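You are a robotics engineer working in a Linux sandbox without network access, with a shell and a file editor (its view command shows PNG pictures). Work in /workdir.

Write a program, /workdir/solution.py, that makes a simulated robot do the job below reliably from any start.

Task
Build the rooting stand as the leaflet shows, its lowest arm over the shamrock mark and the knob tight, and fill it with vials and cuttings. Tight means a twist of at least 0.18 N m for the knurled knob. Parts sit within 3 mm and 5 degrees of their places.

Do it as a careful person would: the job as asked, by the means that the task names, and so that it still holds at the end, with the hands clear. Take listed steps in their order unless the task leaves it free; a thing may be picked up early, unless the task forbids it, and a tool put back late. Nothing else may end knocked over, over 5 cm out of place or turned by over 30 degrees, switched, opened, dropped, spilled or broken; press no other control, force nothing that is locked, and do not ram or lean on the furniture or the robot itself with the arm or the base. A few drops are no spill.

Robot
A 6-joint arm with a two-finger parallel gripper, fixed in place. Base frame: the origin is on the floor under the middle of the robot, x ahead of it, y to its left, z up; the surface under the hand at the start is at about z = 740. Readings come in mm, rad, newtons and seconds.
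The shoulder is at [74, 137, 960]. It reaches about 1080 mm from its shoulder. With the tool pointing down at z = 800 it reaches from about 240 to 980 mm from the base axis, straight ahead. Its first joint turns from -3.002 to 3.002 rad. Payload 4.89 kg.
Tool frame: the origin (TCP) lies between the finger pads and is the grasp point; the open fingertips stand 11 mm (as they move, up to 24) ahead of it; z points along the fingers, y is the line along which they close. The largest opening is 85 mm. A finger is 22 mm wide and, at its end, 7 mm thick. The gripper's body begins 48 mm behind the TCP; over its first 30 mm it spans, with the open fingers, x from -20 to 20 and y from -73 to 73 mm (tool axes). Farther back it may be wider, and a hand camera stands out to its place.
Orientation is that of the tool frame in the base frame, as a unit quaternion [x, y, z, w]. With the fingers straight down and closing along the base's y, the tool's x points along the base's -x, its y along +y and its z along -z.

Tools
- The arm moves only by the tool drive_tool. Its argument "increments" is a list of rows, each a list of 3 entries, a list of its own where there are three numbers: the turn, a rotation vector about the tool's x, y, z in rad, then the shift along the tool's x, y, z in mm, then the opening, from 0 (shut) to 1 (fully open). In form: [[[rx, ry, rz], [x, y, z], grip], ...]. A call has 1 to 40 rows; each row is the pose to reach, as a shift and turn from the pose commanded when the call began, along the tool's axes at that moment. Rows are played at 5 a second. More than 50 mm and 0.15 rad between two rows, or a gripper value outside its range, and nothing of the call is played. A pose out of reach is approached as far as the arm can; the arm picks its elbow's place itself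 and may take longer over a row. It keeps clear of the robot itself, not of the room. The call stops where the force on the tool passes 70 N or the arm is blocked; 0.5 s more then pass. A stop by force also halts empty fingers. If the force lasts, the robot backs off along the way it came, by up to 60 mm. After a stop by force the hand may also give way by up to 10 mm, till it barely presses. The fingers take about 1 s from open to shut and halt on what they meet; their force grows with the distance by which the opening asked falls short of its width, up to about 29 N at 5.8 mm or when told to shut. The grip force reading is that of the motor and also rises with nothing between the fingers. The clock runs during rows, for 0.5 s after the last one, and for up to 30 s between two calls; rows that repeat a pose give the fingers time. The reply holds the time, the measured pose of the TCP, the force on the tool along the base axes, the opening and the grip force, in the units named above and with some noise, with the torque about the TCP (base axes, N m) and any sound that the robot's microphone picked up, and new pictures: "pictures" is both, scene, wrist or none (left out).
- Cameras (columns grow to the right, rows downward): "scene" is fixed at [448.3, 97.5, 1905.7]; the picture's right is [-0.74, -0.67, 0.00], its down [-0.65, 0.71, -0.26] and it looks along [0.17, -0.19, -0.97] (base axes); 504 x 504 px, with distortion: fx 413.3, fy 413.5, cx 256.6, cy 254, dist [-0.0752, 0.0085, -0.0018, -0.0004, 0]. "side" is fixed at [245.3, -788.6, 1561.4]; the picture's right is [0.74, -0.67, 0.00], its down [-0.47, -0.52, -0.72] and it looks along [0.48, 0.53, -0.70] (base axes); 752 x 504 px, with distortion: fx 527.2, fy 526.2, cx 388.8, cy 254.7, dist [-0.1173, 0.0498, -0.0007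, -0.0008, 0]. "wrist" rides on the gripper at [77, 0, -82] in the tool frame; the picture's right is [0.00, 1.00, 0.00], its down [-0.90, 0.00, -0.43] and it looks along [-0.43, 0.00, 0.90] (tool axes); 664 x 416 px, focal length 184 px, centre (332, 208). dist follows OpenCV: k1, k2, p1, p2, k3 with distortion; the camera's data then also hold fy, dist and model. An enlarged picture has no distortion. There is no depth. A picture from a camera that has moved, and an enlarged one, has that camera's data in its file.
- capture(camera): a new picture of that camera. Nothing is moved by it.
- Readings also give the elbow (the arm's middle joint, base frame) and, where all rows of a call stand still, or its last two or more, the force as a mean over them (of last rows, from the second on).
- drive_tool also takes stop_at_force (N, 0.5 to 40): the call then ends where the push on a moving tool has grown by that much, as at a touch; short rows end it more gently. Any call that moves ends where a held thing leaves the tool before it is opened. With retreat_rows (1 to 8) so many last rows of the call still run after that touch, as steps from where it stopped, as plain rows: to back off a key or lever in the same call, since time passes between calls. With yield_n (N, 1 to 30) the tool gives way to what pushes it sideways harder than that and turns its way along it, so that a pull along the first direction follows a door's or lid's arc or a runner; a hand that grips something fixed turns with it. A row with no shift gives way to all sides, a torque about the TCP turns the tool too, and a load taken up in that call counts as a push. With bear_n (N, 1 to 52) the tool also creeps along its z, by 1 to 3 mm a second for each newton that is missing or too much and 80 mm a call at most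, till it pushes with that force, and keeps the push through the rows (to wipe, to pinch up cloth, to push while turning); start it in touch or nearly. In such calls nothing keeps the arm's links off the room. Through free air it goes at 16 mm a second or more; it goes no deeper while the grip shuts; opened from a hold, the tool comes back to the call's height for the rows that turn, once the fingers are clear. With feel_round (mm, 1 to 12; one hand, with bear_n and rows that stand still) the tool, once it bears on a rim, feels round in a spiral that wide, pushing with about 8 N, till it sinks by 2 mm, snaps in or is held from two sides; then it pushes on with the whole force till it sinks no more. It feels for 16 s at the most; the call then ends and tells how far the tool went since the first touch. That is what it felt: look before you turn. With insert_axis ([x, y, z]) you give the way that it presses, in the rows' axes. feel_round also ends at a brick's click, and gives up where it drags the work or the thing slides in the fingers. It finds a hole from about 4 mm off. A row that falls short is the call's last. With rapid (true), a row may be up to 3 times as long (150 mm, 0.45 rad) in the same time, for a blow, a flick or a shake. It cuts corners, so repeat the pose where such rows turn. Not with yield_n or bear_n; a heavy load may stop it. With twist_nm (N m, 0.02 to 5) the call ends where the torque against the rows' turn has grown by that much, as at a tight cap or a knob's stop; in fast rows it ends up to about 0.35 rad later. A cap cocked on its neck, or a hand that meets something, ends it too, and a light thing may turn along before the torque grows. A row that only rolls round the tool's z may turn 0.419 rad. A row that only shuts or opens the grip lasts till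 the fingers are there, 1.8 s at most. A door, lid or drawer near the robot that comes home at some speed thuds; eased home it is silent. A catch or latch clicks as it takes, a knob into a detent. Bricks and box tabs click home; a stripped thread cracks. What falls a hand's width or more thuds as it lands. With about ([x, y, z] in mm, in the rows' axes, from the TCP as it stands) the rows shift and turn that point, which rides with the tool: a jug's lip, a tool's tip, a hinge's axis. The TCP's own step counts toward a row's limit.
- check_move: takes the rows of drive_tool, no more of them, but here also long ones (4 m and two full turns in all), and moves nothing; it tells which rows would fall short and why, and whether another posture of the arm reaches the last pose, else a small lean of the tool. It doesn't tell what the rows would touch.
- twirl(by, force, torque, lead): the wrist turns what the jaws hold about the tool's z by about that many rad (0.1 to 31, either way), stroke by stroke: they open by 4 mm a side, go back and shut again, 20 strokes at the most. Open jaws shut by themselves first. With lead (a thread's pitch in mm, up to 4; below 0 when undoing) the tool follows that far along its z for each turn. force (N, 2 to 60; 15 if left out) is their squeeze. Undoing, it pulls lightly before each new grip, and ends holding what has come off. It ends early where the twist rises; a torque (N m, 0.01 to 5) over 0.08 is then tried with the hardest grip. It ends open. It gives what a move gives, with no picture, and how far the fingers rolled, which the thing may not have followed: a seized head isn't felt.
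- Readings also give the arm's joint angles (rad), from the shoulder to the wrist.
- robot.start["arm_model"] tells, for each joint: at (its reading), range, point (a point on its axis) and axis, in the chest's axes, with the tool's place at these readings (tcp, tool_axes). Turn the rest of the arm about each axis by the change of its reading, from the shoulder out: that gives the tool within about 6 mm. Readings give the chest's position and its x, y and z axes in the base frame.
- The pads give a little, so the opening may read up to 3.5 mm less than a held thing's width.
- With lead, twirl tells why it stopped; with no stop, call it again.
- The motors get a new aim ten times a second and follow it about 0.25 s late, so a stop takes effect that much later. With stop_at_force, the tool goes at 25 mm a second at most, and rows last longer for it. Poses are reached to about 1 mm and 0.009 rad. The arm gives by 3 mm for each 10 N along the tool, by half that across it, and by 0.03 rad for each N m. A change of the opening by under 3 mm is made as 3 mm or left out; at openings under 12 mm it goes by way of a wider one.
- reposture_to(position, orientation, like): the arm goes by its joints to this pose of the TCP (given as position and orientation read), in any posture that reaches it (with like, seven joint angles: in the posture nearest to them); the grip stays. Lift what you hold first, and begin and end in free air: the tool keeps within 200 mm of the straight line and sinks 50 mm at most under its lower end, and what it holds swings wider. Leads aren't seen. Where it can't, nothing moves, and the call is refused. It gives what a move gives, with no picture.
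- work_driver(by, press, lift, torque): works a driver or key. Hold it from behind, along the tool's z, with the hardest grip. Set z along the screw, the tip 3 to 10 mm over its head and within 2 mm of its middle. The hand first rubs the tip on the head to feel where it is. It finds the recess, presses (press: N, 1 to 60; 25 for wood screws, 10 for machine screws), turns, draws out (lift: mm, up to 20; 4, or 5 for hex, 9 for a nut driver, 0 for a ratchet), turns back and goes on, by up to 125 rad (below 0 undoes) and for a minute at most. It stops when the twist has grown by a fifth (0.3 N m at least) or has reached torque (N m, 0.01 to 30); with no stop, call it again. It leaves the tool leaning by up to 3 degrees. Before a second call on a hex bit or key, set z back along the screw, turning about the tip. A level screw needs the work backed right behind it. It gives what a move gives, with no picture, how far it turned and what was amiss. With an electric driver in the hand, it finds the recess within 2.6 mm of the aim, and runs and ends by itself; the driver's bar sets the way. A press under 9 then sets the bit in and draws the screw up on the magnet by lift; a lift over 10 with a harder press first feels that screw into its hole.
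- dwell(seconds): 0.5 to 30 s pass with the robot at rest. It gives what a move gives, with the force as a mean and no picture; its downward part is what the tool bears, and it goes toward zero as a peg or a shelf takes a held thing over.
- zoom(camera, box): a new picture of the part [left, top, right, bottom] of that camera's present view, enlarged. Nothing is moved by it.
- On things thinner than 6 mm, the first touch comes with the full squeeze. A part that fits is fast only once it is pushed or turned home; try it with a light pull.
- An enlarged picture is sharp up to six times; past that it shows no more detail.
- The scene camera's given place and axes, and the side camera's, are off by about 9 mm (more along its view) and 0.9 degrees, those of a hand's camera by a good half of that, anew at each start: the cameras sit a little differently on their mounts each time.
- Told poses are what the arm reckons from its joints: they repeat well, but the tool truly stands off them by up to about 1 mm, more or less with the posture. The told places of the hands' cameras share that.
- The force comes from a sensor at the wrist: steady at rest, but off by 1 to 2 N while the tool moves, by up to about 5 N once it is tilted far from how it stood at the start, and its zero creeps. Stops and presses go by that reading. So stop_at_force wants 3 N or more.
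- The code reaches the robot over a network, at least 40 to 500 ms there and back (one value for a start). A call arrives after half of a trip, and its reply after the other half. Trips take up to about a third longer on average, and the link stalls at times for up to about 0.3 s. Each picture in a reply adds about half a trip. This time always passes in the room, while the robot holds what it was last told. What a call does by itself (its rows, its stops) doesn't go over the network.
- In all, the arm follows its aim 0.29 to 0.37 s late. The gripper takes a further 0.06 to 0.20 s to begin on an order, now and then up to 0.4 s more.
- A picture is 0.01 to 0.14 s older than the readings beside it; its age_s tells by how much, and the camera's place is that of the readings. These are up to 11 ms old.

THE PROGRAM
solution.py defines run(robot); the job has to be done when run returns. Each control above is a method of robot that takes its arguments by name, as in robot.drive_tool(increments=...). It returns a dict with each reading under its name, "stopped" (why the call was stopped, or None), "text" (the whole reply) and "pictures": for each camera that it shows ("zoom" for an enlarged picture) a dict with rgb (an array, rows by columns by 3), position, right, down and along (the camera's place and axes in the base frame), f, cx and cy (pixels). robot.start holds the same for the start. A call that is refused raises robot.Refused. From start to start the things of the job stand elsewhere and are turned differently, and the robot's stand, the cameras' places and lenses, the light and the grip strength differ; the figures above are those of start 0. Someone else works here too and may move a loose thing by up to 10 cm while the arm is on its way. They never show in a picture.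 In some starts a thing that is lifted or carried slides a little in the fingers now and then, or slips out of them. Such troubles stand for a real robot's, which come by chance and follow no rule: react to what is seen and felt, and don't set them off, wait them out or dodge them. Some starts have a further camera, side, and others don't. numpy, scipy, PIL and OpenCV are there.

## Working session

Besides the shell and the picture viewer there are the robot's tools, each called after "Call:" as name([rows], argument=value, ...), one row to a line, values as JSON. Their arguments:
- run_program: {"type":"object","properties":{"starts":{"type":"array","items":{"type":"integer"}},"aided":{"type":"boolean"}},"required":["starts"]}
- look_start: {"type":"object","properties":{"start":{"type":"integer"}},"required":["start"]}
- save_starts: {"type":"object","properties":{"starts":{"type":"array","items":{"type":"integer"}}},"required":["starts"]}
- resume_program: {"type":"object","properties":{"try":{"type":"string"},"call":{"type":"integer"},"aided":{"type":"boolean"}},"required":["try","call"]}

Start 0 reads:
clock: 0.0
position: [554.6, 83.3, 1057.9]
orientation: [-0.001, 1.0, -0.001, 0.001]
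force: [0.0, 0.0, 0.0]
wrist_torque: [0.0, 0.0, 0.0]
width: 85.1
finger_force: 0.0
joint angles: [-0.103, 0.002, 0.0, 1.789, 1.792, 1.573, -0.105]
elbow: [60.9, 7.0, 1385.0]
chest position: [0.1, -0.1, 960.1]
chest axes: [[1.0, 0.0004, 0.0], [-0.0004, 1.0, 0.0], [0.0, 0.0, 1.0]]
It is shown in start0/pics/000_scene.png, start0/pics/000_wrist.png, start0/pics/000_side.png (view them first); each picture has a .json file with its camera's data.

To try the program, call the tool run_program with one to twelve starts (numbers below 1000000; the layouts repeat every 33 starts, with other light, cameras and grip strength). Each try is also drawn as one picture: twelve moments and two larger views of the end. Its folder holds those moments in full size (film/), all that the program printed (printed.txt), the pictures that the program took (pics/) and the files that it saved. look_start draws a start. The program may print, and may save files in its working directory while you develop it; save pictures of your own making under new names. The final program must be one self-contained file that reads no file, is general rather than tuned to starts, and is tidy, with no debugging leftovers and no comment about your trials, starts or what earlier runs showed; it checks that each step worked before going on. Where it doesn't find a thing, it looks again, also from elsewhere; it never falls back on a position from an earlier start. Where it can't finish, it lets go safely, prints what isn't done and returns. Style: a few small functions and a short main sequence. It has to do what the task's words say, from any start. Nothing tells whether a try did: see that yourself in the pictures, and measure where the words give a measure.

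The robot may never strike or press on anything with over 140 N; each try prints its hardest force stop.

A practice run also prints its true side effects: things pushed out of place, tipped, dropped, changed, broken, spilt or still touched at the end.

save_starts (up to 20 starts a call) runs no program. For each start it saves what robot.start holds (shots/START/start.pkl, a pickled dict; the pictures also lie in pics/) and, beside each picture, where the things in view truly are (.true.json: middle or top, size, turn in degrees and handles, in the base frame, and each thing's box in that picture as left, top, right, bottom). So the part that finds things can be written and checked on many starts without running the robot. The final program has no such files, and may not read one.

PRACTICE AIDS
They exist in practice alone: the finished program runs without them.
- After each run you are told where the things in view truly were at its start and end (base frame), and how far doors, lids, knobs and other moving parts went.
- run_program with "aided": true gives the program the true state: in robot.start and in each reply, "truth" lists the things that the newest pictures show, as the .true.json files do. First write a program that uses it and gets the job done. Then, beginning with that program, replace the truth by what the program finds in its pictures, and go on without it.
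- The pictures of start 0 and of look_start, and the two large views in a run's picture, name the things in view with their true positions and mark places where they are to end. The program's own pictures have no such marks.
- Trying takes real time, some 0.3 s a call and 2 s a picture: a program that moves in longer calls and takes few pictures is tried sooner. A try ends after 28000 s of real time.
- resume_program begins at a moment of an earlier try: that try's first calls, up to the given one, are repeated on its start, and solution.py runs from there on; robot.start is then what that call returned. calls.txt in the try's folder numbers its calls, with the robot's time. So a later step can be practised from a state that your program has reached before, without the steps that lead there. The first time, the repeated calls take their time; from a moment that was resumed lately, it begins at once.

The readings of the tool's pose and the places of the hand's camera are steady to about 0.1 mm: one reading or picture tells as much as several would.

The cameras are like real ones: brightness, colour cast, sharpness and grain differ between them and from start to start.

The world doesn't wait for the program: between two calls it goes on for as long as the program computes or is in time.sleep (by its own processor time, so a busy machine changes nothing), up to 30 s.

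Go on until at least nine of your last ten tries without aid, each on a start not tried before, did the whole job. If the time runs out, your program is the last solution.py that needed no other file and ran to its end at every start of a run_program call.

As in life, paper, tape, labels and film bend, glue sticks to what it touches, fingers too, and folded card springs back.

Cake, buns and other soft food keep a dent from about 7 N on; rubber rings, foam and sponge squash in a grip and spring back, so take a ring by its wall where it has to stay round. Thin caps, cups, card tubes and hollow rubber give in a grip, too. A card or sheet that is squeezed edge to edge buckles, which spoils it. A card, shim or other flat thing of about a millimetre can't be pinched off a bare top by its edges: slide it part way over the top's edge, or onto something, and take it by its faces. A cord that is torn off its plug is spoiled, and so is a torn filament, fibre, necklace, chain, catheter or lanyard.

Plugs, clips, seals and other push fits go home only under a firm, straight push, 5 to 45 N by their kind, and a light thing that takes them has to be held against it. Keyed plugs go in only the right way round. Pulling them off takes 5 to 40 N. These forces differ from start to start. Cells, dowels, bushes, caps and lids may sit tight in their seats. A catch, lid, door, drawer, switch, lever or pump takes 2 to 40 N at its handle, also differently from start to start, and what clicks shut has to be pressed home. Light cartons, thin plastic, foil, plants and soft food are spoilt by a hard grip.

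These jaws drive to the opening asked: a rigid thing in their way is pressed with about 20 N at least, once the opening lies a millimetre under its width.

```bash
cd /workdir; ls -laR . | head -50; cat start0/pics/*.json; nproc; free -g; python3 -c "import cv2, scipy, numpy; print(cv2.__version__, scipy.__version__, numpy.__version__)"
```

```text
.:
total 16
drwxr-xr-x  4 agent agent 4096 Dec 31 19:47 .
drwxr-xr-x 22 root  root  4096 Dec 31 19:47 ..
drwxr-xr-x  2 agent agent 4096 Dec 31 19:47 pics
drwxr-xr-x  3 agent agent 4096 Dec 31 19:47 start0

./pics:
total 8
drwxr-xr-x 2 agent agent 4096 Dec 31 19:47 .
drwxr-xr-x 4 agent agent 4096 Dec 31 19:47 ..

./start0:
total 12
drwxr-xr-x 3 agent agent 4096 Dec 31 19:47 .
drwxr-xr-x 4 agent agent 4096 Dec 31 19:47 ..
drwxr-xr-x 2 agent agent 4096 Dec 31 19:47 pics

./start0/pics:
total 1376
drwxr-xr-x 2 agent agent   4096 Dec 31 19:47 .
drwxr-xr-x 3 agent agent   4096 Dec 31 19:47 ..
-rw-r--r-- 1 agent agent    275 Jan  1  1970 000_scene.json
-rw-r--r-- 1 agent agent 371596 Jan  1  1970 000_scene.png
-rw-r--r-- 1 agent agent    275 Jan  1  1970 000_side.json
-rw-r--r-- 1 agent agent 596612 Jan  1  1970 000_side.png
-rw-r--r-- 1 agent agent    193 Jan  1  1970 000_wrist.json
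-rw-r--r-- 1 agent agent 413737 Jan  1  1970 000_wrist.png
{"position": [448.3, 97.5, 1905.7], "right": [-0.7393, -0.6734, 0.0], "down": [-0.6503, 0.7139, -0.2597], "along": [0.1749, -0.192, -0.9657], "f": 413.3, "cx": 256.6, "cy": 254.0, "fy": 413.5, "dist": [-0.0752, 0.0085, -0.0018, -0.0004, 0], "model": "radial", "age_s": 0.059}{"position": [245.3, -788.6, 1561.4], "right": [0.7408, -0.6717, 0.0], "down": [-0.4689, -0.5172, -0.716], "along": [0.4809, 0.5305, -0.6981], "f": 527.2, "cx": 388.8, "cy": 254.7, "fy": 526.2, "dist": [-0.1173, 0.0498, -0.0007, -0.0008, 0], "model": "radial", "age_s": 0.06}{"position": [478.0, 84.3, 1139.4], "right": [-0.0038, 1.0, -0.003], "down": [0.9024, 0.0047, 0.4309], "along": [0.4309, -0.0012, -0.9024], "f": 184.1, "cx": 332.0, "cy": 208.0, "age_s": 0.019}2
               total        used        free      shared  buff/cache   available
Mem:               3           0           3           0           0           3
Swap:              0           0           0
4.12.0 1.16.1 2.3.5
```

View /workdir/start0/pics/000_scene.png

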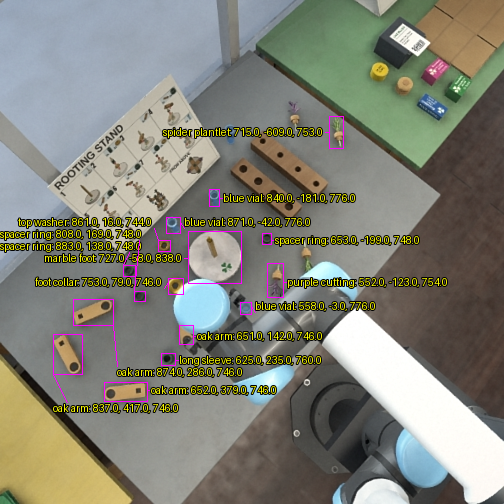

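View /workdir/start0/pics/000_wrist.png

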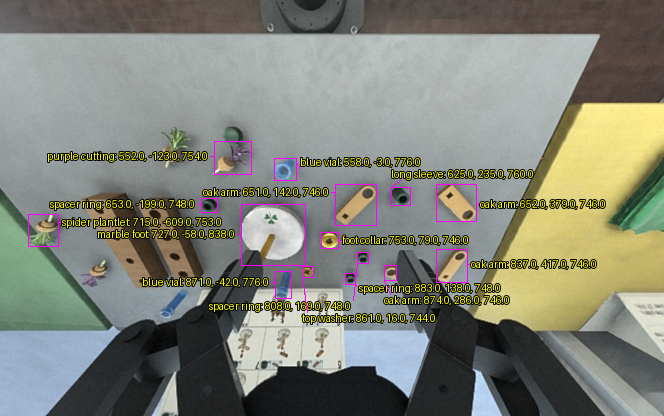

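View /workdir/start0/pics/000_side.png

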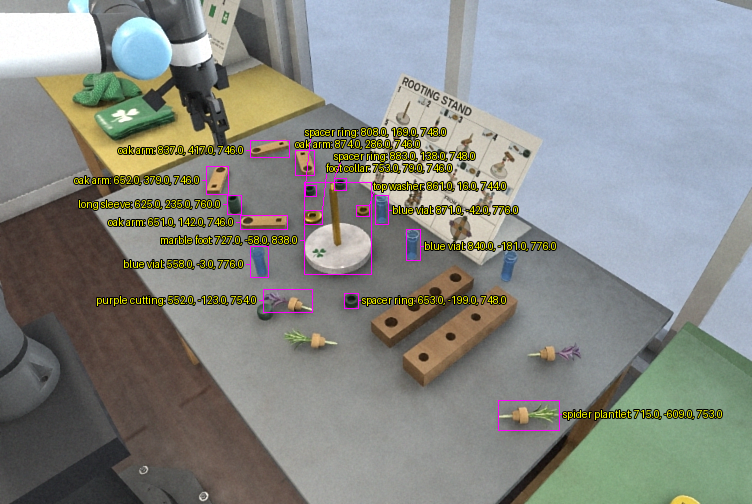

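Call:
save_starts(starts=[0,1,2,3,4,5,6,7,8,9,10,11,12,13,14,15,16,17,18,19])

```text
shots/0: start.pkl, pics/000_scene.true.json, pics/000_wrist.true.json, pics/000_side.true.json
shots/1: start.pkl, pics/000_scene.true.json, pics/000_wrist.true.json, pics/000_side.true.json
shots/2: start.pkl, pics/000_scene.true.json, pics/000_wrist.true.json, pics/000_side.true.json
shots/3: start.pkl, pics/000_scene.true.json, pics/000_wrist.true.json, pics/000_side.true.json
shots/4: start.pkl, pics/000_scene.true.json, pics/000_wrist.true.json, pics/000_side.true.json
shots/5: start.pkl, pics/000_scene.true.json, pics/000_wrist.true.json, pics/000_side.true.json
shots/6: start.pkl, pics/000_scene.true.json, pics/000_wrist.true.json, pics/000_side.true.json
shots/7: start.pkl, pics/000_scene.true.json, pics/000_wrist.true.json, pics/000_side.true.json
shots/8: start.pkl, pics/000_scene.true.json, pics/000_wrist.true.json, pics/000_side.true.json
shots/9: start.pkl, pics/000_scene.true.json, pics/000_wrist.true.json, pics/000_side.true.json
shots/10: start.pkl, pics/000_scene.true.json, pics/000_wrist.true.json, pics/000_side.true.json
shots/11: start.pkl, pics/000_scene.true.json, pics/000_wrist.true.json, pics/000_side.true.json
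shots/12: start.pkl, pics/000_scene.true.json, pics/000_wrist.true.json, pics/000_side.true.json
shots/13: start.pkl, pics/000_scene.true.json, pics/000_wrist.true.json, pics/000_side.true.json
shots/14: start.pkl, pics/000_scene.true.json, pics/000_wrist.true.json, pics/000_side.true.json
shots/15: start.pkl, pics/000_scene.true.json, pics/000_wrist.true.json, pics/000_side.true.json
shots/16: start.pkl, pics/000_scene.true.json, pics/000_wrist.true.json, pics/000_side.true.json
shots/17: start.pkl, pics/000_scene.true.json, pics/000_wrist.true.json, pics/000_side.true.json
shots/18: start.pkl, pics/000_scene.true.json, pics/000_wrist.true.json, pics/000_side.true.json
shots/19: start.pkl, pics/000_scene.true.json, pics/000_wrist.true.json, pics/000_side.true.json
```

```bash
cd /workdir; cat > solution.py <<'EOF'
import numpy as np, pickle
from PIL import Image
def run(robot):
    s = robot.start
    print({k:(v if k not in('pictures',) else list(v)) for k,v in s.items()})
    print([m for m in dir(robot) if not m.startswith('__')])
    for i,(cam,box) in enumerate([('side',[350,60,560,270]),('scene',[40,65,230,255]),('side',[385,70,485,170]),('side',[450,100,550,200]),('side',[360,130,460,230]),('side',[430,170,530,270]),('side',[230,170,400,340]),('side',[360,240,530,400])]):
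        r = robot.zoom(camera=cam, box=box)
        p = r['pictures']['zoom']
        print({k:(v if k!='rgb' else v.shape) for k,v in p.items()}, r['text'])
        Image.fromarray(p['rgb']).save(f'z{i}.png')
EOF
```

```text
(no output)
```

Call:
run_program(starts=[0], aided=true)

```text
start 0: the program ran to its end; ended at 6 s after 8 calls; force stops 0; side effects: none; picture: runs/002_start0/film.png
truly, at the start (base frame, mm): marble foot middle [727.0, -58.0, 838.0], turned -95.0 degrees; foot collar middle [753.0, 79.0, 746.0], turned -26.0 degrees; long sleeve middle [625.0, 235.0, 760.0], turned -159.0 degrees; oak arm middle [652.0, 379.0, 746.0], turned 49.0 degrees; spacer ring middle [653.0, -199.0, 748.0], turned -139.0 degrees; oak arm middle [651.0, 142.0, 746.0], turned 140.0 degrees; spacer ring middle [883.0, 138.0, 748.0], turned -52.0 degrees; oak arm middle [874.0, 286.0, 746.0], turned -114.0 degrees; spacer ring middle [808.0, 169.0, 748.0], turned 92.0 degrees; oak arm middle [837.0, 417.0, 746.0], turned 165.0 degrees; top washer middle [861.0, 16.0, 744.0], turned -156.0 degrees; blue vial middle [871.0, -42.0, 776.0], turned 21.0 degrees; spider plantlet middle [715.0, -609.0, 753.0], turned -135.0 degrees; blue vial middle [558.0, -3.0, 776.0], turned -165.0 degrees; purple cutting middle [552.0, -123.0, 754.0], turned 36.0 degrees; blue vial middle [840.0, -181.0, 776.0], turned -146.0 degrees
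truly, at the end (base frame, mm): marble foot middle [727.0, -58.0, 838.0], turned -95.0 degrees; foot collar middle [753.0, 79.0, 746.0], turned -26.0 degrees; long sleeve middle [625.0, 235.0, 760.0], turned -159.0 degrees; oak arm middle [652.0, 379.0, 746.0], turned 49.0 degrees; spacer ring middle [653.0, -199.0, 748.0], turned -139.0 degrees; oak arm middle [651.0, 142.0, 746.0], turned 140.0 degrees; spacer ring middle [883.0, 138.0, 748.0], turned -52.0 degrees; oak arm middle [874.0, 286.0, 746.0], turned -114.0 degrees; spacer ring middle [808.0, 169.0, 748.0], turned 92.0 degrees; oak arm middle [837.0, 417.0, 746.0], turned 165.0 degrees; top washer middle [861.0, 16.0, 744.0], turned -156.0 degrees; blue vial middle [871.0, -42.0, 776.0], turned 21.0 degrees; spider plantlet middle [715.0, -609.0, 753.0], turned -135.0 degrees; blue vial middle [558.0, -3.0, 776.0], turned -165.0 degrees; purple cutting middle [552.0, -123.0, 754.0], turned 36.0 degrees; blue vial middle [840.0, -181.0, 776.0], turned -146.0 degrees
0, -0.0022], [0.0014, -0.0022, -1.0]]}}
['Refused', '_answer', '_n', 'start']
{'position': array([ 245.3, -788.6, 1561.4]), 'right': array([ 0.7408, -0.6717,  0.    ]), 'down': array([-0.4689, -0.5172, -0.716 ]), 'along': array([ 0.4809,  0.5305, -0.6981]), 'f': 1229.2, 'cx': 216.6, 'cy': 467.0, 'age_s': 0.06, 'rgb': (503, 752, 3)} 2.33 times; it has an f, cx and cy of its own
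{'position': array([ 448.3,   97.5, 1905.7]), 'right': array([-0.7393, -0.6734,  0.    ]), 'down': array([-0.6503,  0.7139, -0.2597]), 'along': array([ 0.1749, -0.192 , -0.9657]), 'f': 1054.0, 'cx': 571.8, 'cy': 499.4, 'age_s': 0.064, 'rgb': (504, 504, 3)} 2.55 times; it has an f, cx and cy of its own
{'position': array([ 245.3, -788.6, 1561.4]), 'right': array([ 0.7408, -0.6717,  0.    ]), 'down': array([-0.4689, -0.5172, -0.716 ]), 'along': array([ 0.4809,  0.5305, -0.6981]), 'f': 2571.8, 'cx': 146.1, 'cy': 918.2, 'age_s': 0.094, 'rgb': (503, 752, 3)} 4.88 times; it has an f, cx and cy of its own
{'position': array([ 245.3, -788.6, 1561.4]), 'right': array([ 0.7408, -0.6717,  0.    ]), 'down': array([-0.4689, -0.5172, -0.716 ]), 'along': array([ 0.4809,  0.5305, -0.6981]), 'f': 2573.9, 'cx': -176.0, 'cy': 771.9, 'age_s': 0.08, 'rgb': (503, 752, 3)} 4.88 times; it has an f, cx and cy of its own
{'position': array([ 245.3, -788.6, 1561.4]), 'right': array([ 0.7408, -0.6717,  0.    ]), 'down': array([-0.4689, -0.5172, -0.716 ]), 'along': array([ 0.4809,  0.5305, -0.6981]), 'f': 2623.2, 'cx': 269.3, 'cy': 626.6, 'age_s': 0.095, 'rgb': (503, 752, 3)} 4.98 times; it has an f, cx and cy of its own
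{'position': array([ 245.3, -788.6, 1561.4]), 'right': array([ 0.7408, -0.6717,  0.    ]), 'down': array([-0.4689, -0.5172, -0.716 ]), 'along': array([ 0.4809,  0.5305, -0.6981]), 'f': 2618.7, 'cx': -81.4, 'cy': 426.3, 'age_s': 0.051, 'rgb': (503, 752, 3)} 4.97 times; it has an f, cx and cy of its own
{'position': array([ 245.3, -788.6, 1561.4]), 'right': array([ 0.7408, -0.6717,  0.    ]), 'down': array([-0.4689, -0.5172, -0.716 ]), 'along': array([ 0.4809,  0.5305, -0.6981]), 'f': 1538.1, 'cx': 594.1, 'cy': 250.6, 'age_s': 0.113, 'rgb': (503, 752, 3)} 2.92 times; it has an f, cx and cy of its own
{'position': array([ 245.3, -788.6, 1561.4]), 'right': array([ 0.7408, -0.6717,  0.    ]), 'down': array([-0.4689, -0.5172, -0.716 ]), 'along': array([ 0.4809,  0.5305, -0.6981]), 'f': 1627.9, 'cx': 198.7, 'cy': 45.6, 'age_s': 0.062, 'rgb': (503, 752, 3)} 3.09 times; it has an f, cx and cy of its own
```

```bash
cd /workdir; ls -R runs | head -60; cat runs/002_start0/printed.txt | head -c 7000; echo; cat shots/0/pics/000_side.true.json
```

```text
runs:
002_start0

runs/002_start0:
calls.txt
film
film.png
pics
printed.txt
solution.py
z0.png
z1.png
z2.png
z3.png
z4.png
z5.png
z6.png
z7.png

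runs/002_start0/film:
00_0s.png
01_0s.png
02_0s.png
03_5s.png
04_5s.png
05_5s.png
06_5s.png
07_5s.png
08_5s.png
09_6s.png
10_6s.png
11_6s.png

runs/002_start0/pics:
000_scene.json
000_scene.png
000_side.json
000_side.png
000_wrist.json
000_wrist.png
001_zoom.json
001_zoom.png
002_zoom.json
002_zoom.png
003_zoom.json
003_zoom.png
004_zoom.json
004_zoom.png
005_zoom.json
005_zoom.png
006_zoom.json
006_zoom.png
007_zoom.json
007_zoom.png
008_zoom.json
008_zoom.png
{'stopped': None, 'text': 'clock: 0.0\nposition: [554.6, 83.3, 1057.9]\norientation: [-0.001, 1.0, -0.001, 0.001]\nforce: [0.0, 0.0, 0.0]\nwrist_torque: [0.0, 0.0, 0.0]\nwidth: 85.1\nfinger_force: 0.0\njoint angles: [-0.103, 0.002, 0.0, 1.789, 1.792, 1.573, -0.105]\nelbow: [60.9, 7.0, 1385.0]\nchest position: [0.1, -0.1, 960.1]\nchest axes: [[1.0, 0.0004, 0.0], [-0.0004, 1.0, 0.0], [0.0, 0.0, 1.0]]', 'clock': 0.0, 'position': [554.6, 83.3, 1057.9], 'orientation': [-0.001, 1.0, -0.001, 0.001], 'force': [0.0, 0.0, 0.0], 'wrist_torque': [0.0, 0.0, 0.0], 'width': 85.1, 'finger_force': 0.0, 'joint angles': [-0.103, 0.002, 0.0, 1.789, 1.792, 1.573, -0.105], 'elbow': [60.9, 7.0, 1385.0], 'chest position': [0.1, -0.1, 960.1], 'chest axes': [[1.0, 0.0004, 0.0], [-0.0004, 1.0, 0.0], [0.0, 0.0, 1.0]], 'truth': [{'name': 'marble foot', 'centre': [727.0, -58.0, 838.0], 'size': [150.0, 150.0, 196.0], 'yaw': -95.0, 'tilt': 0, 'foot_top_z': [740.0, 936.0]}, {'name': 'foot collar', 'centre': [753.0, 79.0, 746.0], 'size': [44.0, 44.0, 12.0], 'yaw': -26.0, 'tilt': 0, 'foot_top_z': [740.0, 752.0]}, {'name': 'long sleeve', 'centre': [625.0, 235.0, 760.0], 'size': [28.0, 28.0, 40.0], 'yaw': -159.0, 'tilt': 0, 'foot_top_z': [740.0, 780.0]}, {'name': 'oak arm', 'centre': [652.0, 379.0, 746.0], 'size': [111.0, 36.0, 12.0], 'yaw': 49.0, 'tilt':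 0, 'foot_top_z': [740.0, 752.0]}, {'name': 'spacer ring', 'centre': [653.0, -199.0, 748.0], 'size': [28.0, 28.0, 16.0], 'yaw': -139.0, 'tilt': 0, 'foot_top_z': [740.0, 756.0]}, {'name': 'oak arm', 'centre': [651.0, 142.0, 746.0], 'size': [111.0, 36.0, 12.0], 'yaw': 140.0, 'tilt': 0, 'foot_top_z': [740.0, 752.0]}, {'name': 'spacer ring', 'centre': [883.0, 138.0, 748.0], 'size': [28.0, 28.0, 16.0], 'yaw': -52.0, 'tilt': 0, 'foot_top_z': [740.0, 756.0]}, {'name': 'oak arm', 'centre': [874.0, 286.0, 746.0], 'size': [111.0, 36.0, 12.0], 'yaw': -114.0, 'tilt': 0, 'foot_top_z': [740.0, 752.0]}, {'name': 'spacer ring', 'centre': [808.0, 169.0, 748.0], 'size': [28.0, 28.0, 16.0], 'yaw': 92.0, 'tilt': 0, 'foot_top_z': [740.0, 756.0]}, {'name': 'oak arm', 'centre': [837.0, 417.0, 746.0], 'size': [111.0, 36.0, 12.0], 'yaw': 165.0, 'tilt': 0, 'foot_top_z': [740.0, 752.0]}, {'name': 'top washer', 'centre': [861.0, 16.0, 744.0], 'size': [32.0, 32.0, 9.0], 'yaw': -156.0, 'tilt': 0, 'foot_top_z': [740.0, 749.0]}, {'name': 'blue vial', 'centre': [871.0, -42.0, 776.0], 'size': [30.0, 29.0, 72.0], 'yaw': 21.0, 'tilt': 0, 'foot_top_z': [740.0, 812.0]}, {'name': 'spider plantlet', 'centre': [715.0, -609.0, 753.0], 'size': [45.0, 48.0, 103.0], 'yaw': -135.0, 'tilt': 84, 'foot_top_z': [716.0, 790.0]}, {'name': 'blue vial', 'centre': [558.0, -3.0, 776.0], 'size': [30.0, 29.0, 72.0], 'yaw': -165.0, 'tilt': 0, 'foot_top_z': [740.0, 812.0]}, {'name': 'purple cutting', 'centre': [552.0, -123.0, 754.0], 'size': [49.0, 42.0, 102.0], 'yaw': 36.0, 'tilt': 82, 'foot_top_z': [720.0, 789.0]}, {'name': 'blue vial', 'centre': [840.0, -181.0, 776.0], 'size': [30.0, 29.0, 72.0], 'yaw': -146.0, 'tilt': 0, 'foot_top_z': [740.0, 812.0]}], 'pictures': ['scene', 'wrist', 'side'], 'arm_model': {'at': [-0.1028, 0.00105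, 0.0, 1.78931, 1.79176, 1.57289, -0.1042], 'range': [[-2.96706, 2.96706], [-1.65806, 1.95477], [0.0, 0.0], [0.03491, 2.86234], [-1.15192, 4.76475], [-2.96706, 2.96706], [-3.05433, 3.05433]], 'point': [[60.0, 0.0, 0.0], [74.2, 137.3, 0.0], [74.2, 137.3, 0.0], [61.1, 6.9, 425.0], [441.7, -32.3, 339.7], [454.7, 94.0, 339.7], [554.3, 83.5, 239.8]], 'axis': [[0.0, 0.0, 1.0], [0.1026, 0.9947, 0.0], [0.0, 0.0, 0.0], [0.1026, 0.9947, 0.0], [-0.1026, -0.9947, 0.0], [-0.9947, 0.1026, -0.0016], [0.0014, -0.0022, -1.0]], 'slides': [False, False, False, False, False, False, False], 'tcp': [554.5, 83.2, 97.8], 'tool_axes': [[-1.0, -0.0015, -0.0014], [-0.0015, 1.0, -0.0022], [0.0014, -0.0022, -1.0]]}}
['Refused', '_answer', '_n', 'start']
{'position': array([ 245.3, -788.6, 1561.4]), 'right': array([ 0.7408, -0.6717,  0.    ]), 'down': array([-0.4689, -0.5172, -0.716 ]), 'along': array([ 0.4809,  0.5305, -0.6981]), 'f': 1229.2, 'cx': 216.6, 'cy': 467.0, 'age_s': 0.06, 'rgb': (503, 752, 3)} 2.33 times; it has an f, cx and cy of its own
{'position': array([ 448.3,   97.5, 1905.7]), 'right': array([-0.7393, -0.6734,  0.    ]), 'down': array([-0.6503,  0.7139, -0.2597]), 'along': array([ 0.1749, -0.192 , -0.9657]), 'f': 1054.0, 'cx': 571.8, 'cy': 499.4, 'age_s': 0.064, 'rgb': (504, 504, 3)} 2.55 times; it has an f, cx and cy of its own
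{'position': array([ 245.3, -788.6, 1561.4]), 'right': array([ 0.7408, -0.6717,  0.    ]), 'down': array([-0.4689, -0.5172, -0.716 ]), 'along': array([ 0.4809,  0.5305, -0.6981]), 'f': 2571.8, 'cx': 146.1, 'cy': 918.2, 'age_s': 0.094, 'rgb': (503, 752, 3)} 4.88 times; it has an f, cx and cy of its own
{'position': array([ 245.3, -788.6, 1561.4]), 'right': array([ 0.7408, -0.6717,  0.    ]), 'down': array([-0.4689, -0.5172, -0.716 ]), 'along': array([ 0.4809,  0.5305, -0.6981]), 'f': 2573.9, 'cx': -176.0, 'cy': 771.9, 'age_s': 0.08, 'rgb': (503, 752, 3)} 4.88 times; it has an f, cx and cy of its own
{'position': array([ 245.3, -788.6, 1561.4]), 'right': array([ 0.7408, -0.6717,  0.    ]), 'down': array([-0.4689, -0.5172, -0.716 ]), 'along': array([ 0.4809,  0.5305, -0.6981]), 'f': 2623.2, 'cx': 269.3, 'cy': 626.6, 'age_s': 0.095, 'rgb': (503, 752, 3)} 4.98 times; it has an f, cx and cy of its own
{'position': array([ 245.3, -788.6, 1561.4]), 'right': array([ 0.7408, -0.6717,  0.    ]), 'down': array([-0.4689, -0.5172, -0.716 ]), 'along': array([ 0.4809,  0.5305, -0.6981]), 'f': 2618.7, 'cx': -81.4, 'cy': 426.3, 'age_s': 0.051, 'rgb': (503, 752, 3)} 4.97 times; it has an f, cx and cy of its own
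{'position': array([ 245.3, -788.6, 1561.4]), 'right': array([ 0.7408, -0.6717,  0.    ]), 'down': array([-0.4689, -0.5172, -0.716 ]), 'along': array([ 0.4809,  0.5305, -0.6981]), 'f': 1538.1, 'cx': 594.1, 'cy': 250.6, 'age_s': 0.113, 'rgb': (503, 752, 3)} 2.92 times; it has an f, cx and cy of its own
{'position': array([ 245.3, -788.6, 1561.4]), 'right': array([ 0.7408, -0.6717,  0.    ]), 'down': array([-0.4689, -0.5172, -0.716 ]), 'along': array([ 0.4809,  0.5305, -0.6981]), 'f': 1627.9, 'cx': 198.7, 'cy': 45.6, 'age_s': 0.062, 'rgb': (503, 752, 3)} 3.09 times; it has an f, cx and cy of its own

{"time_s": 0.0, "things": [{"name": "marble foot", "centre": [727.0, -58.0, 838.0], "size": [150.0, 150.0, 196.0], "yaw": -95.0, "tilt": 0, "foot_top_z": [740.0, 936.0], "box": [304, 182, 371, 274]}, {"name": "foot collar", "centre": [753.0, 79.0, 746.0], "size": [44.0, 44.0, 12.0], "yaw": -26.0, "tilt": 0, "foot_top_z": [740.0, 752.0], "box": [304, 210, 322, 224]}, {"name": "long sleeve", "centre": [625.0, 235.0, 760.0], "size": [28.0, 28.0, 40.0], "yaw": -159.0, "tilt": 0, "foot_top_z": [740.0, 780.0], "box": [227, 195, 241, 214]}, {"name": "oak arm", "centre": [652.0, 379.0, 746.0], "size": [111.0, 36.0, 12.0], "yaw": 49.0, "tilt": 0, "foot_top_z": [740.0, 752.0], "box": [206, 166, 228, 194]}, {"name": "spacer ring", "centre": [653.0, -199.0, 748.0], "size": [28.0, 28.0, 16.0], "yaw": -139.0, "tilt": 0, "foot_top_z": [740.0, 756.0], "box": [344, 293, 358, 308]}, {"name": "oak arm", "centre": [651.0, 142.0, 746.0], "size": [111.0, 36.0, 12.0], "yaw": 140.0, "tilt": 0, "foot_top_z": [740.0, 752.0], "box": [240, 215, 287, 229]}, {"name": "spacer ring", "centre": [883.0, 138.0, 748.0], "size": [28.0, 28.0, 16.0], "yaw": -52.0, "tilt": 0, "foot_top_z": [740.0, 756.0], "box": [334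, 178, 346, 190]}, {"name": "oak arm", "centre": [874.0, 286.0, 746.0], "size": [111.0, 36.0, 12.0], "yaw": -114.0, "tilt": 0, "foot_top_z": [740.0, 752.0], "box": [295, 150, 314, 175]}, {"name": "spacer ring", "centre": [808.0, 169.0, 748.0], "size": [28.0, 28.0, 16.0], "yaw": 92.0, "tilt": 0, "foot_top_z": [740.0, 756.0], "box": [305, 185, 316, 196]}, {"name": "oak arm", "centre": [837.0, 417.0, 746.0], "size": [111.0, 36.0, 12.0], "yaw": 165.0, "tilt": 0, "foot_top_z": [740.0, 752.0], "box": [250, 140, 289, 157]}, {"name": "top washer", "centre": [861.0, 16.0, 744.0], "size": [32.0, 32.0, 9.0], "yaw": -156.0, "tilt": 0, "foot_top_z": [740.0, 749.0], "box": [356, 205, 369, 216]}, {"name": "blue vial", "centre": [871.0, -42.0, 776.0], "size": [30.0, 29.0, 72.0], "yaw": 21.0, "tilt": 0, "foot_top_z": [740.0, 812.0], "box": [375, 195, 388, 224]}, {"name": "spider plantlet", "centre": [715.0, -609.0, 753.0], "size": [45.0, 48.0, 103.0], "yaw": -135.0, "tilt": 84, "foot_top_z": [716.0, 790.0], "box": [498, 400, 559, 430]}, {"name": "blue vial", "centre": [558.0, -3.0, 776.0], "size": [30.0, 29.0, 72.0], "yaw": -165.0, "tilt": 0, "foot_top_z": [740.0, 812.0], "box": [250, 246, 268, 277]}, {"name": "purple cutting", "centre": [552.0, -123.0, 754.0], "size": [49.0, 42.0, 102.0], "yaw": 36.0, "tilt": 82, "foot_top_z": [720.0, 789.0], "box": [263, 289, 312, 312]}, {"name": "blue vial", "centre": [840.0, -181.0, 776.0], "size": [30.0, 29.0, 72.0], "yaw": -146.0, "tilt": 0, "foot_top_z": [740.0, 812.0], "box": [406, 229, 420, 260]}]}
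```

View /workdir/runs/002_start0/z0.png

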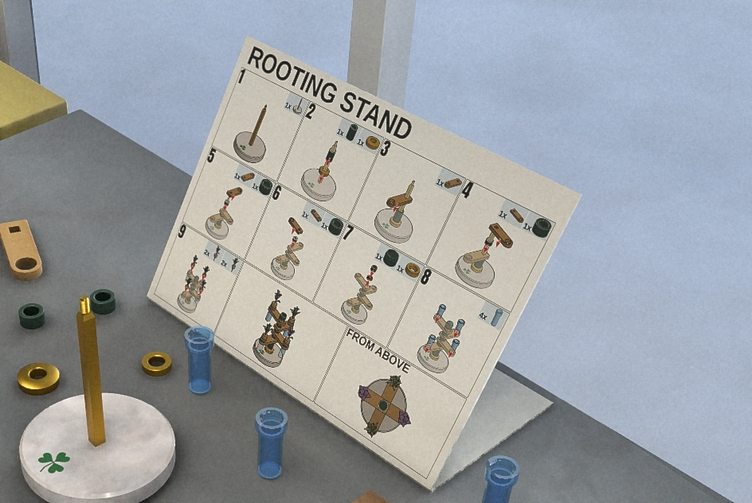

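View /workdir/runs/002_start0/z1.png

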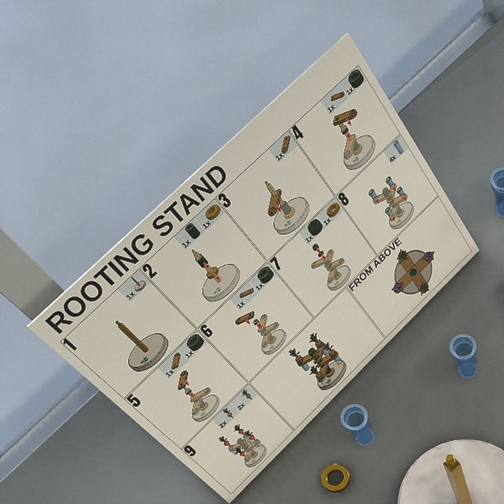

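View /workdir/runs/002_start0/z6.png

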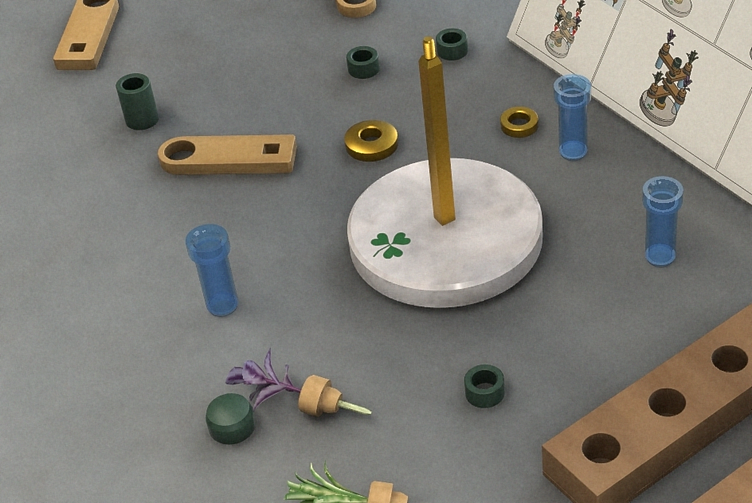

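View /workdir/runs/002_start0/z7.png

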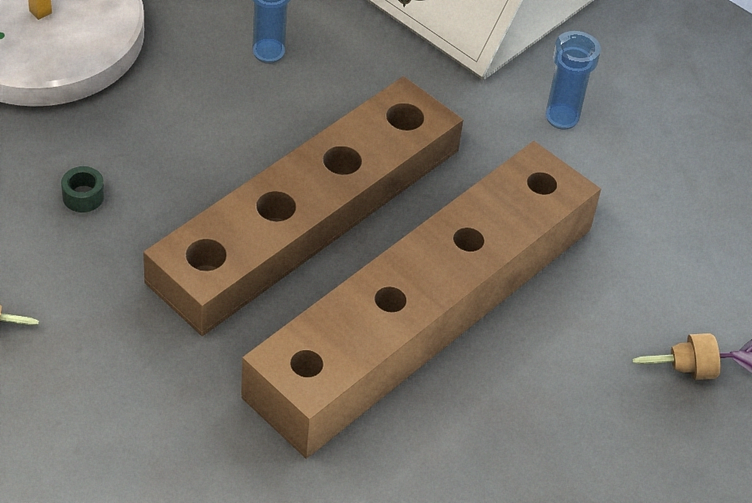

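```bash
cd /workdir; ls shots/1/pics; python3 - <<'EOF'
import pickle, numpy as np
from PIL import Image, ImageDraw
ims=[]
for i in range(20):
    s=pickle.load(open(f'shots/{i}/start.pkl','rb'))
    print(i, s['position'], s['orientation'], s['joint angles'], {k:(v['rgb'].shape, round(v['f']), np.round(v['position']).tolist()) for k,v in s['pictures'].items()}, s['chest position'])
    ims.append(s)
for name,cam,n,cols in [('side','side',6,2),('scene','scene',12,4),('wrist','wrist',9,3)]:
    for b in range(0,20,n):
        sub=[Image.fromarray(s['pictures'][cam]['rgb']) for s in ims[b:b+n]]
        w=max(i.width for i in sub);h=max(i.height for i in sub)
        M=Image.new('RGB',(w*cols,h*((len(sub)+cols-1)//cols)))
        for k,i in enumerate(sub):
            ImageDraw.Draw(i).text((5,5),str(b+k),fill='red')
            M.paste(i,((k%cols)*w,(k//cols)*h))
        M.save(f'pics/m_{name}_{b}.png')
EOF
ls pics
```

```text
000_scene.json
000_scene.png
000_scene.true.json
000_side.json
000_side.png
000_side.true.json
000_wrist.json
000_wrist.png
000_wrist.true.json
0 [554.6, 83.3, 1057.9] [-0.001, 1.0, -0.001, 0.001] [-0.103, 0.002, 0.0, 1.789, 1.792, 1.573, -0.105] {'scene': ((504, 504, 3), 413, [448.0, 98.0, 1906.0]), 'wrist': ((416, 664, 3), 184, [478.0, 84.0, 1139.0]), 'side': ((504, 752, 3), 527, [245.0, -789.0, 1561.0])} [0.1, -0.1, 960.1]
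1 [-3.7, 437.4, 1062.2] [0.0, 1.0, 0.0, 0.0] [1.407, -0.15, 0.0, 1.916, 1.766, 1.571, 1.408] {'scene': ((504, 504, 3), 502, [82.0, 447.0, 1862.0]), 'wrist': ((416, 664, 3), 184, [-80.0, 437.0, 1144.0]), 'side': ((504, 752, 3), 514, [380.0, -159.0, 1614.0])} [-0.1, 0.1, 960.0]
2 [543.8, -65.9, 1034.5] [-0.001, 1.0, 0.0, 0.0] [-0.414, -0.017, 0.0, 1.868, 1.85, 1.571, -0.414] {'scene': ((504, 504, 3), 577, [95.0, 240.0, 2258.0]), 'wrist': ((416, 664, 3), 184, [468.0, -66.0, 1116.0]), 'side': ((504, 752, 3), 439, [333.0, 760.0, 1662.0])} [-0.1, 0.1, 960.1]
3 [53.6, 590.5, 1093.5] [-0.001, 1.0, 0.0, 0.0] [1.353, 0.202, 0.0, 1.473, 1.674, 1.571, 1.351] {'scene': ((504, 504, 3), 445, [376.0, 31.0, 1878.0]), 'wrist': ((416, 664, 3), 184, [-24.0, 591.0, 1175.0]), 'side': ((504, 752, 3), 507, [658.0, -430.0, 1415.0])} [-0.2, 0.2, 960.0]
4 [336.5, 550.7, 1093.1] [0.0, 1.0, 0.0, 0.0] [0.887, 0.264, 0.0, 1.396, 1.66, 1.571, 0.887] {'scene': ((504, 504, 3), 550, [860.0, 384.0, 2190.0]), 'wrist': ((416, 664, 3), 184, [260.0, 552.0, 1175.0]), 'side': ((504, 752, 3), 547, [-514.0, 660.0, 1430.0])} [0.1, -0.2, 959.9]
5 [420.5, 440.1, 1057.5] [0.002, 1.0, -0.001, 0.0] [0.648, 0.164, 0.0, 1.611, 1.775, 1.573, 0.651] {'scene': ((504, 504, 3), 589, [1.0, 362.0, 2228.0]), 'wrist': ((416, 664, 3), 184, [344.0, 440.0, 1139.0]), 'side': ((504, 752, 3), 439, [-378.0, 634.0, 1671.0])} [-0.1, -0.0, 960.0]
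6 [401.6, 295.1, 1033.4] [-0.001, 1.0, 0.0, -0.001] [0.41, -0.108, 0.0, 1.955, 1.847, 1.571, 0.41] {'scene': ((504, 504, 3), 544, [68.0, 7.0, 2275.0]), 'wrist': ((416, 664, 3), 184, [326.0, 294.0, 1115.0]), 'side': ((504, 752, 3), 453, [325.0, -456.0, 1774.0])} [0.1, 0.0, 959.9]
7 [54.1, 636.8, 1033.0] [0.0, 1.0, 0.0, 0.0] [1.368, 0.337, 0.0, 1.456, 1.792, 1.571, 1.368] {'scene': ((504, 504, 3), 452, [397.0, 124.0, 1916.0]), 'wrist': ((416, 664, 3), 184, [-22.0, 637.0, 1115.0]), 'side': ((504, 752, 3), 583, [551.0, -369.0, 1550.0])} [0.1, -0.1, 960.2]
8 [558.8, -76.5, 1029.9] [0.0, 1.0, 0.0, 0.0] [-0.422, 0.026, 0.0, 1.836, 1.862, 1.571, -0.422] {'scene': ((504, 504, 3), 547, [181.0, 218.0, 2313.0]), 'wrist': ((416, 664, 3), 184, [481.0, -76.0, 1111.0]), 'side': ((504, 752, 3), 583, [166.0, 1020.0, 1482.0])} [-0.0, 0.0, 960.2]
9 [93.8, 585.5, 1038.1] [0.0, 1.0, 0.0, 0.0] [1.283, 0.215, 0.0, 1.6, 1.817, 1.571, 1.283] {'scene': ((504, 504, 3), 586, [521.0, 339.0, 2218.0]), 'wrist': ((416, 664, 3), 184, [16.0, 585.0, 1120.0]), 'side': ((504, 752, 3), 471, [640.0, -65.0, 1613.0])} [-0.0, -0.2, 960.2]
10 [544.2, -260.0, 1063.4] [0.0, 1.0, 0.0, 0.0] [-0.738, 0.113, 0.0, 1.653, 1.768, 1.571, -0.74] {'scene': ((504, 504, 3), 566, [153.0, -179.0, 2282.0]), 'wrist': ((416, 664, 3), 184, [467.0, -260.0, 1145.0]), 'side': ((504, 752, 3), 518, [175.0, 616.0, 1610.0])} [-0.0, -0.0, 960.0]
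11 [325.5, 370.9, 1088.0] [0.0, 1.0, 0.0, 0.0] [0.651, -0.124, 0.0, 1.827, 1.703, 1.571, 0.651] {'scene': ((504, 504, 3), 616, [-74.0, 411.0, 2173.0]), 'wrist': ((416, 664, 3), 184, [249.0, 370.0, 1170.0]), 'side': ((504, 752, 3), 616, [-625.0, 862.0, 1787.0])} [0.0, -0.1, 960.3]
12 [634.4, 37.1, 1061.3] [0.0, 1.0, 0.0, 0.001] [-0.171, 0.176, 0.0, 1.587, 1.765, 1.571, -0.171] {'scene': ((504, 504, 3), 430, [332.0, 312.0, 1824.0]), 'wrist': ((416, 664, 3), 184, [558.0, 37.0, 1142.0]), 'side': ((504, 752, 3), 457, [307.0, 911.0, 1511.0])} [0.0, 0.1, 959.9]
13 [253.8, 580.6, 1053.2] [0.0, 1.0, -0.001, 0.0] [1.028, 0.269, 0.0, 1.494, 1.761, 1.571, 1.028] {'scene': ((504, 504, 3), 515, [899.0, 325.0, 2135.0]), 'wrist': ((416, 664, 3), 184, [177.0, 581.0, 1135.0]), 'side': ((504, 752, 3), 616, [566.0, -597.0, 1680.0])} [-0.0, 0.0, 960.1]
14 [482.1, -111.8, 1050.7] [0.001, 1.0, 0.0, -0.001] [-0.571, -0.157, 0.0, 1.951, 1.794, 1.571, -0.569] {'scene': ((504, 504, 3), 447, [512.0, -163.0, 1992.0]), 'wrist': ((416, 664, 3), 184, [406.0, -112.0, 1132.0]), 'side': ((504, 752, 3), 510, [-200.0, -696.0, 1435.0])} [0.1, 0.0, 960.1]
15 [320.1, 374.2, 990.4] [-0.001, 1.0, -0.001, 0.0] [0.665, -0.061, 0.0, 2.028, 1.967, 1.571, 0.665] {'scene': ((504, 504, 3), 510, [144.0, -108.0, 2178.0]), 'wrist': ((416, 664, 3), 184, [242.0, 374.0, 1072.0]), 'side': ((504, 752, 3), 470, [172.0, -482.0, 1621.0])} [0.0, 0.0, 960.1]
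16 [-20.1, 527.7, 1018.3] [0.0, 1.0, -0.001, 0.0] [1.468, 0.105, 0.0, 1.784, 1.887, 1.571, 1.468] {'scene': ((504, 504, 3), 512, [-45.0, 449.0, 2194.0]), 'wrist': ((416, 664, 3), 184, [-97.0, 528.0, 1100.0]), 'side': ((504, 752, 3), 545, [594.0, -247.0, 1413.0])} [0.1, 0.1, 960.1]
17 [519.9, 198.3, 1017.1] [0.0, 1.0, 0.0, -0.001] [0.136, 0.026, 0.0, 1.869, 1.895, 1.571, 0.136] {'scene': ((504, 504, 3), 440, [130.0, 443.0, 1827.0]), 'wrist': ((416, 664, 3), 184, [443.0, 199.0, 1099.0]), 'side': ((504, 752, 3), 517, [-305.0, 713.0, 1457.0])} [-0.1, 0.1, 960.0]
18 [-20.6, 545.7, 1036.5] [0.0, 1.0, 0.0, 0.0] [1.471, 0.133, 0.0, 1.703, 1.838, 1.571, 1.471] {'scene': ((504, 504, 3), 337, [248.0, 242.0, 1863.0]), 'wrist': ((416, 664, 3), 184, [-97.0, 545.0, 1118.0]), 'side': ((504, 752, 3), 592, [493.0, -465.0, 1846.0])} [-0.2, 0.1, 960.0]
19 [259.7, -512.2, 1046.6] [0.0, 1.0, 0.0, 0.001] [-1.445, 0.124, 0.0, 1.688, 1.812, 1.569, -1.447] {'scene': ((504, 504, 3), 432, [413.0, -180.0, 1953.0]), 'wrist': ((416, 664, 3), 184, [184.0, -512.0, 1128.0]), 'side': ((504, 752, 3), 616, [898.0, 678.0, 1742.0])} [0.1, -0.1, 960.0]
m_scene_0.png
m_scene_12.png
m_side_0.png
m_side_12.png
m_side_18.png
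m_side_6.png
m_wrist_0.png
m_wrist_18.png
m_wrist_9.png
```

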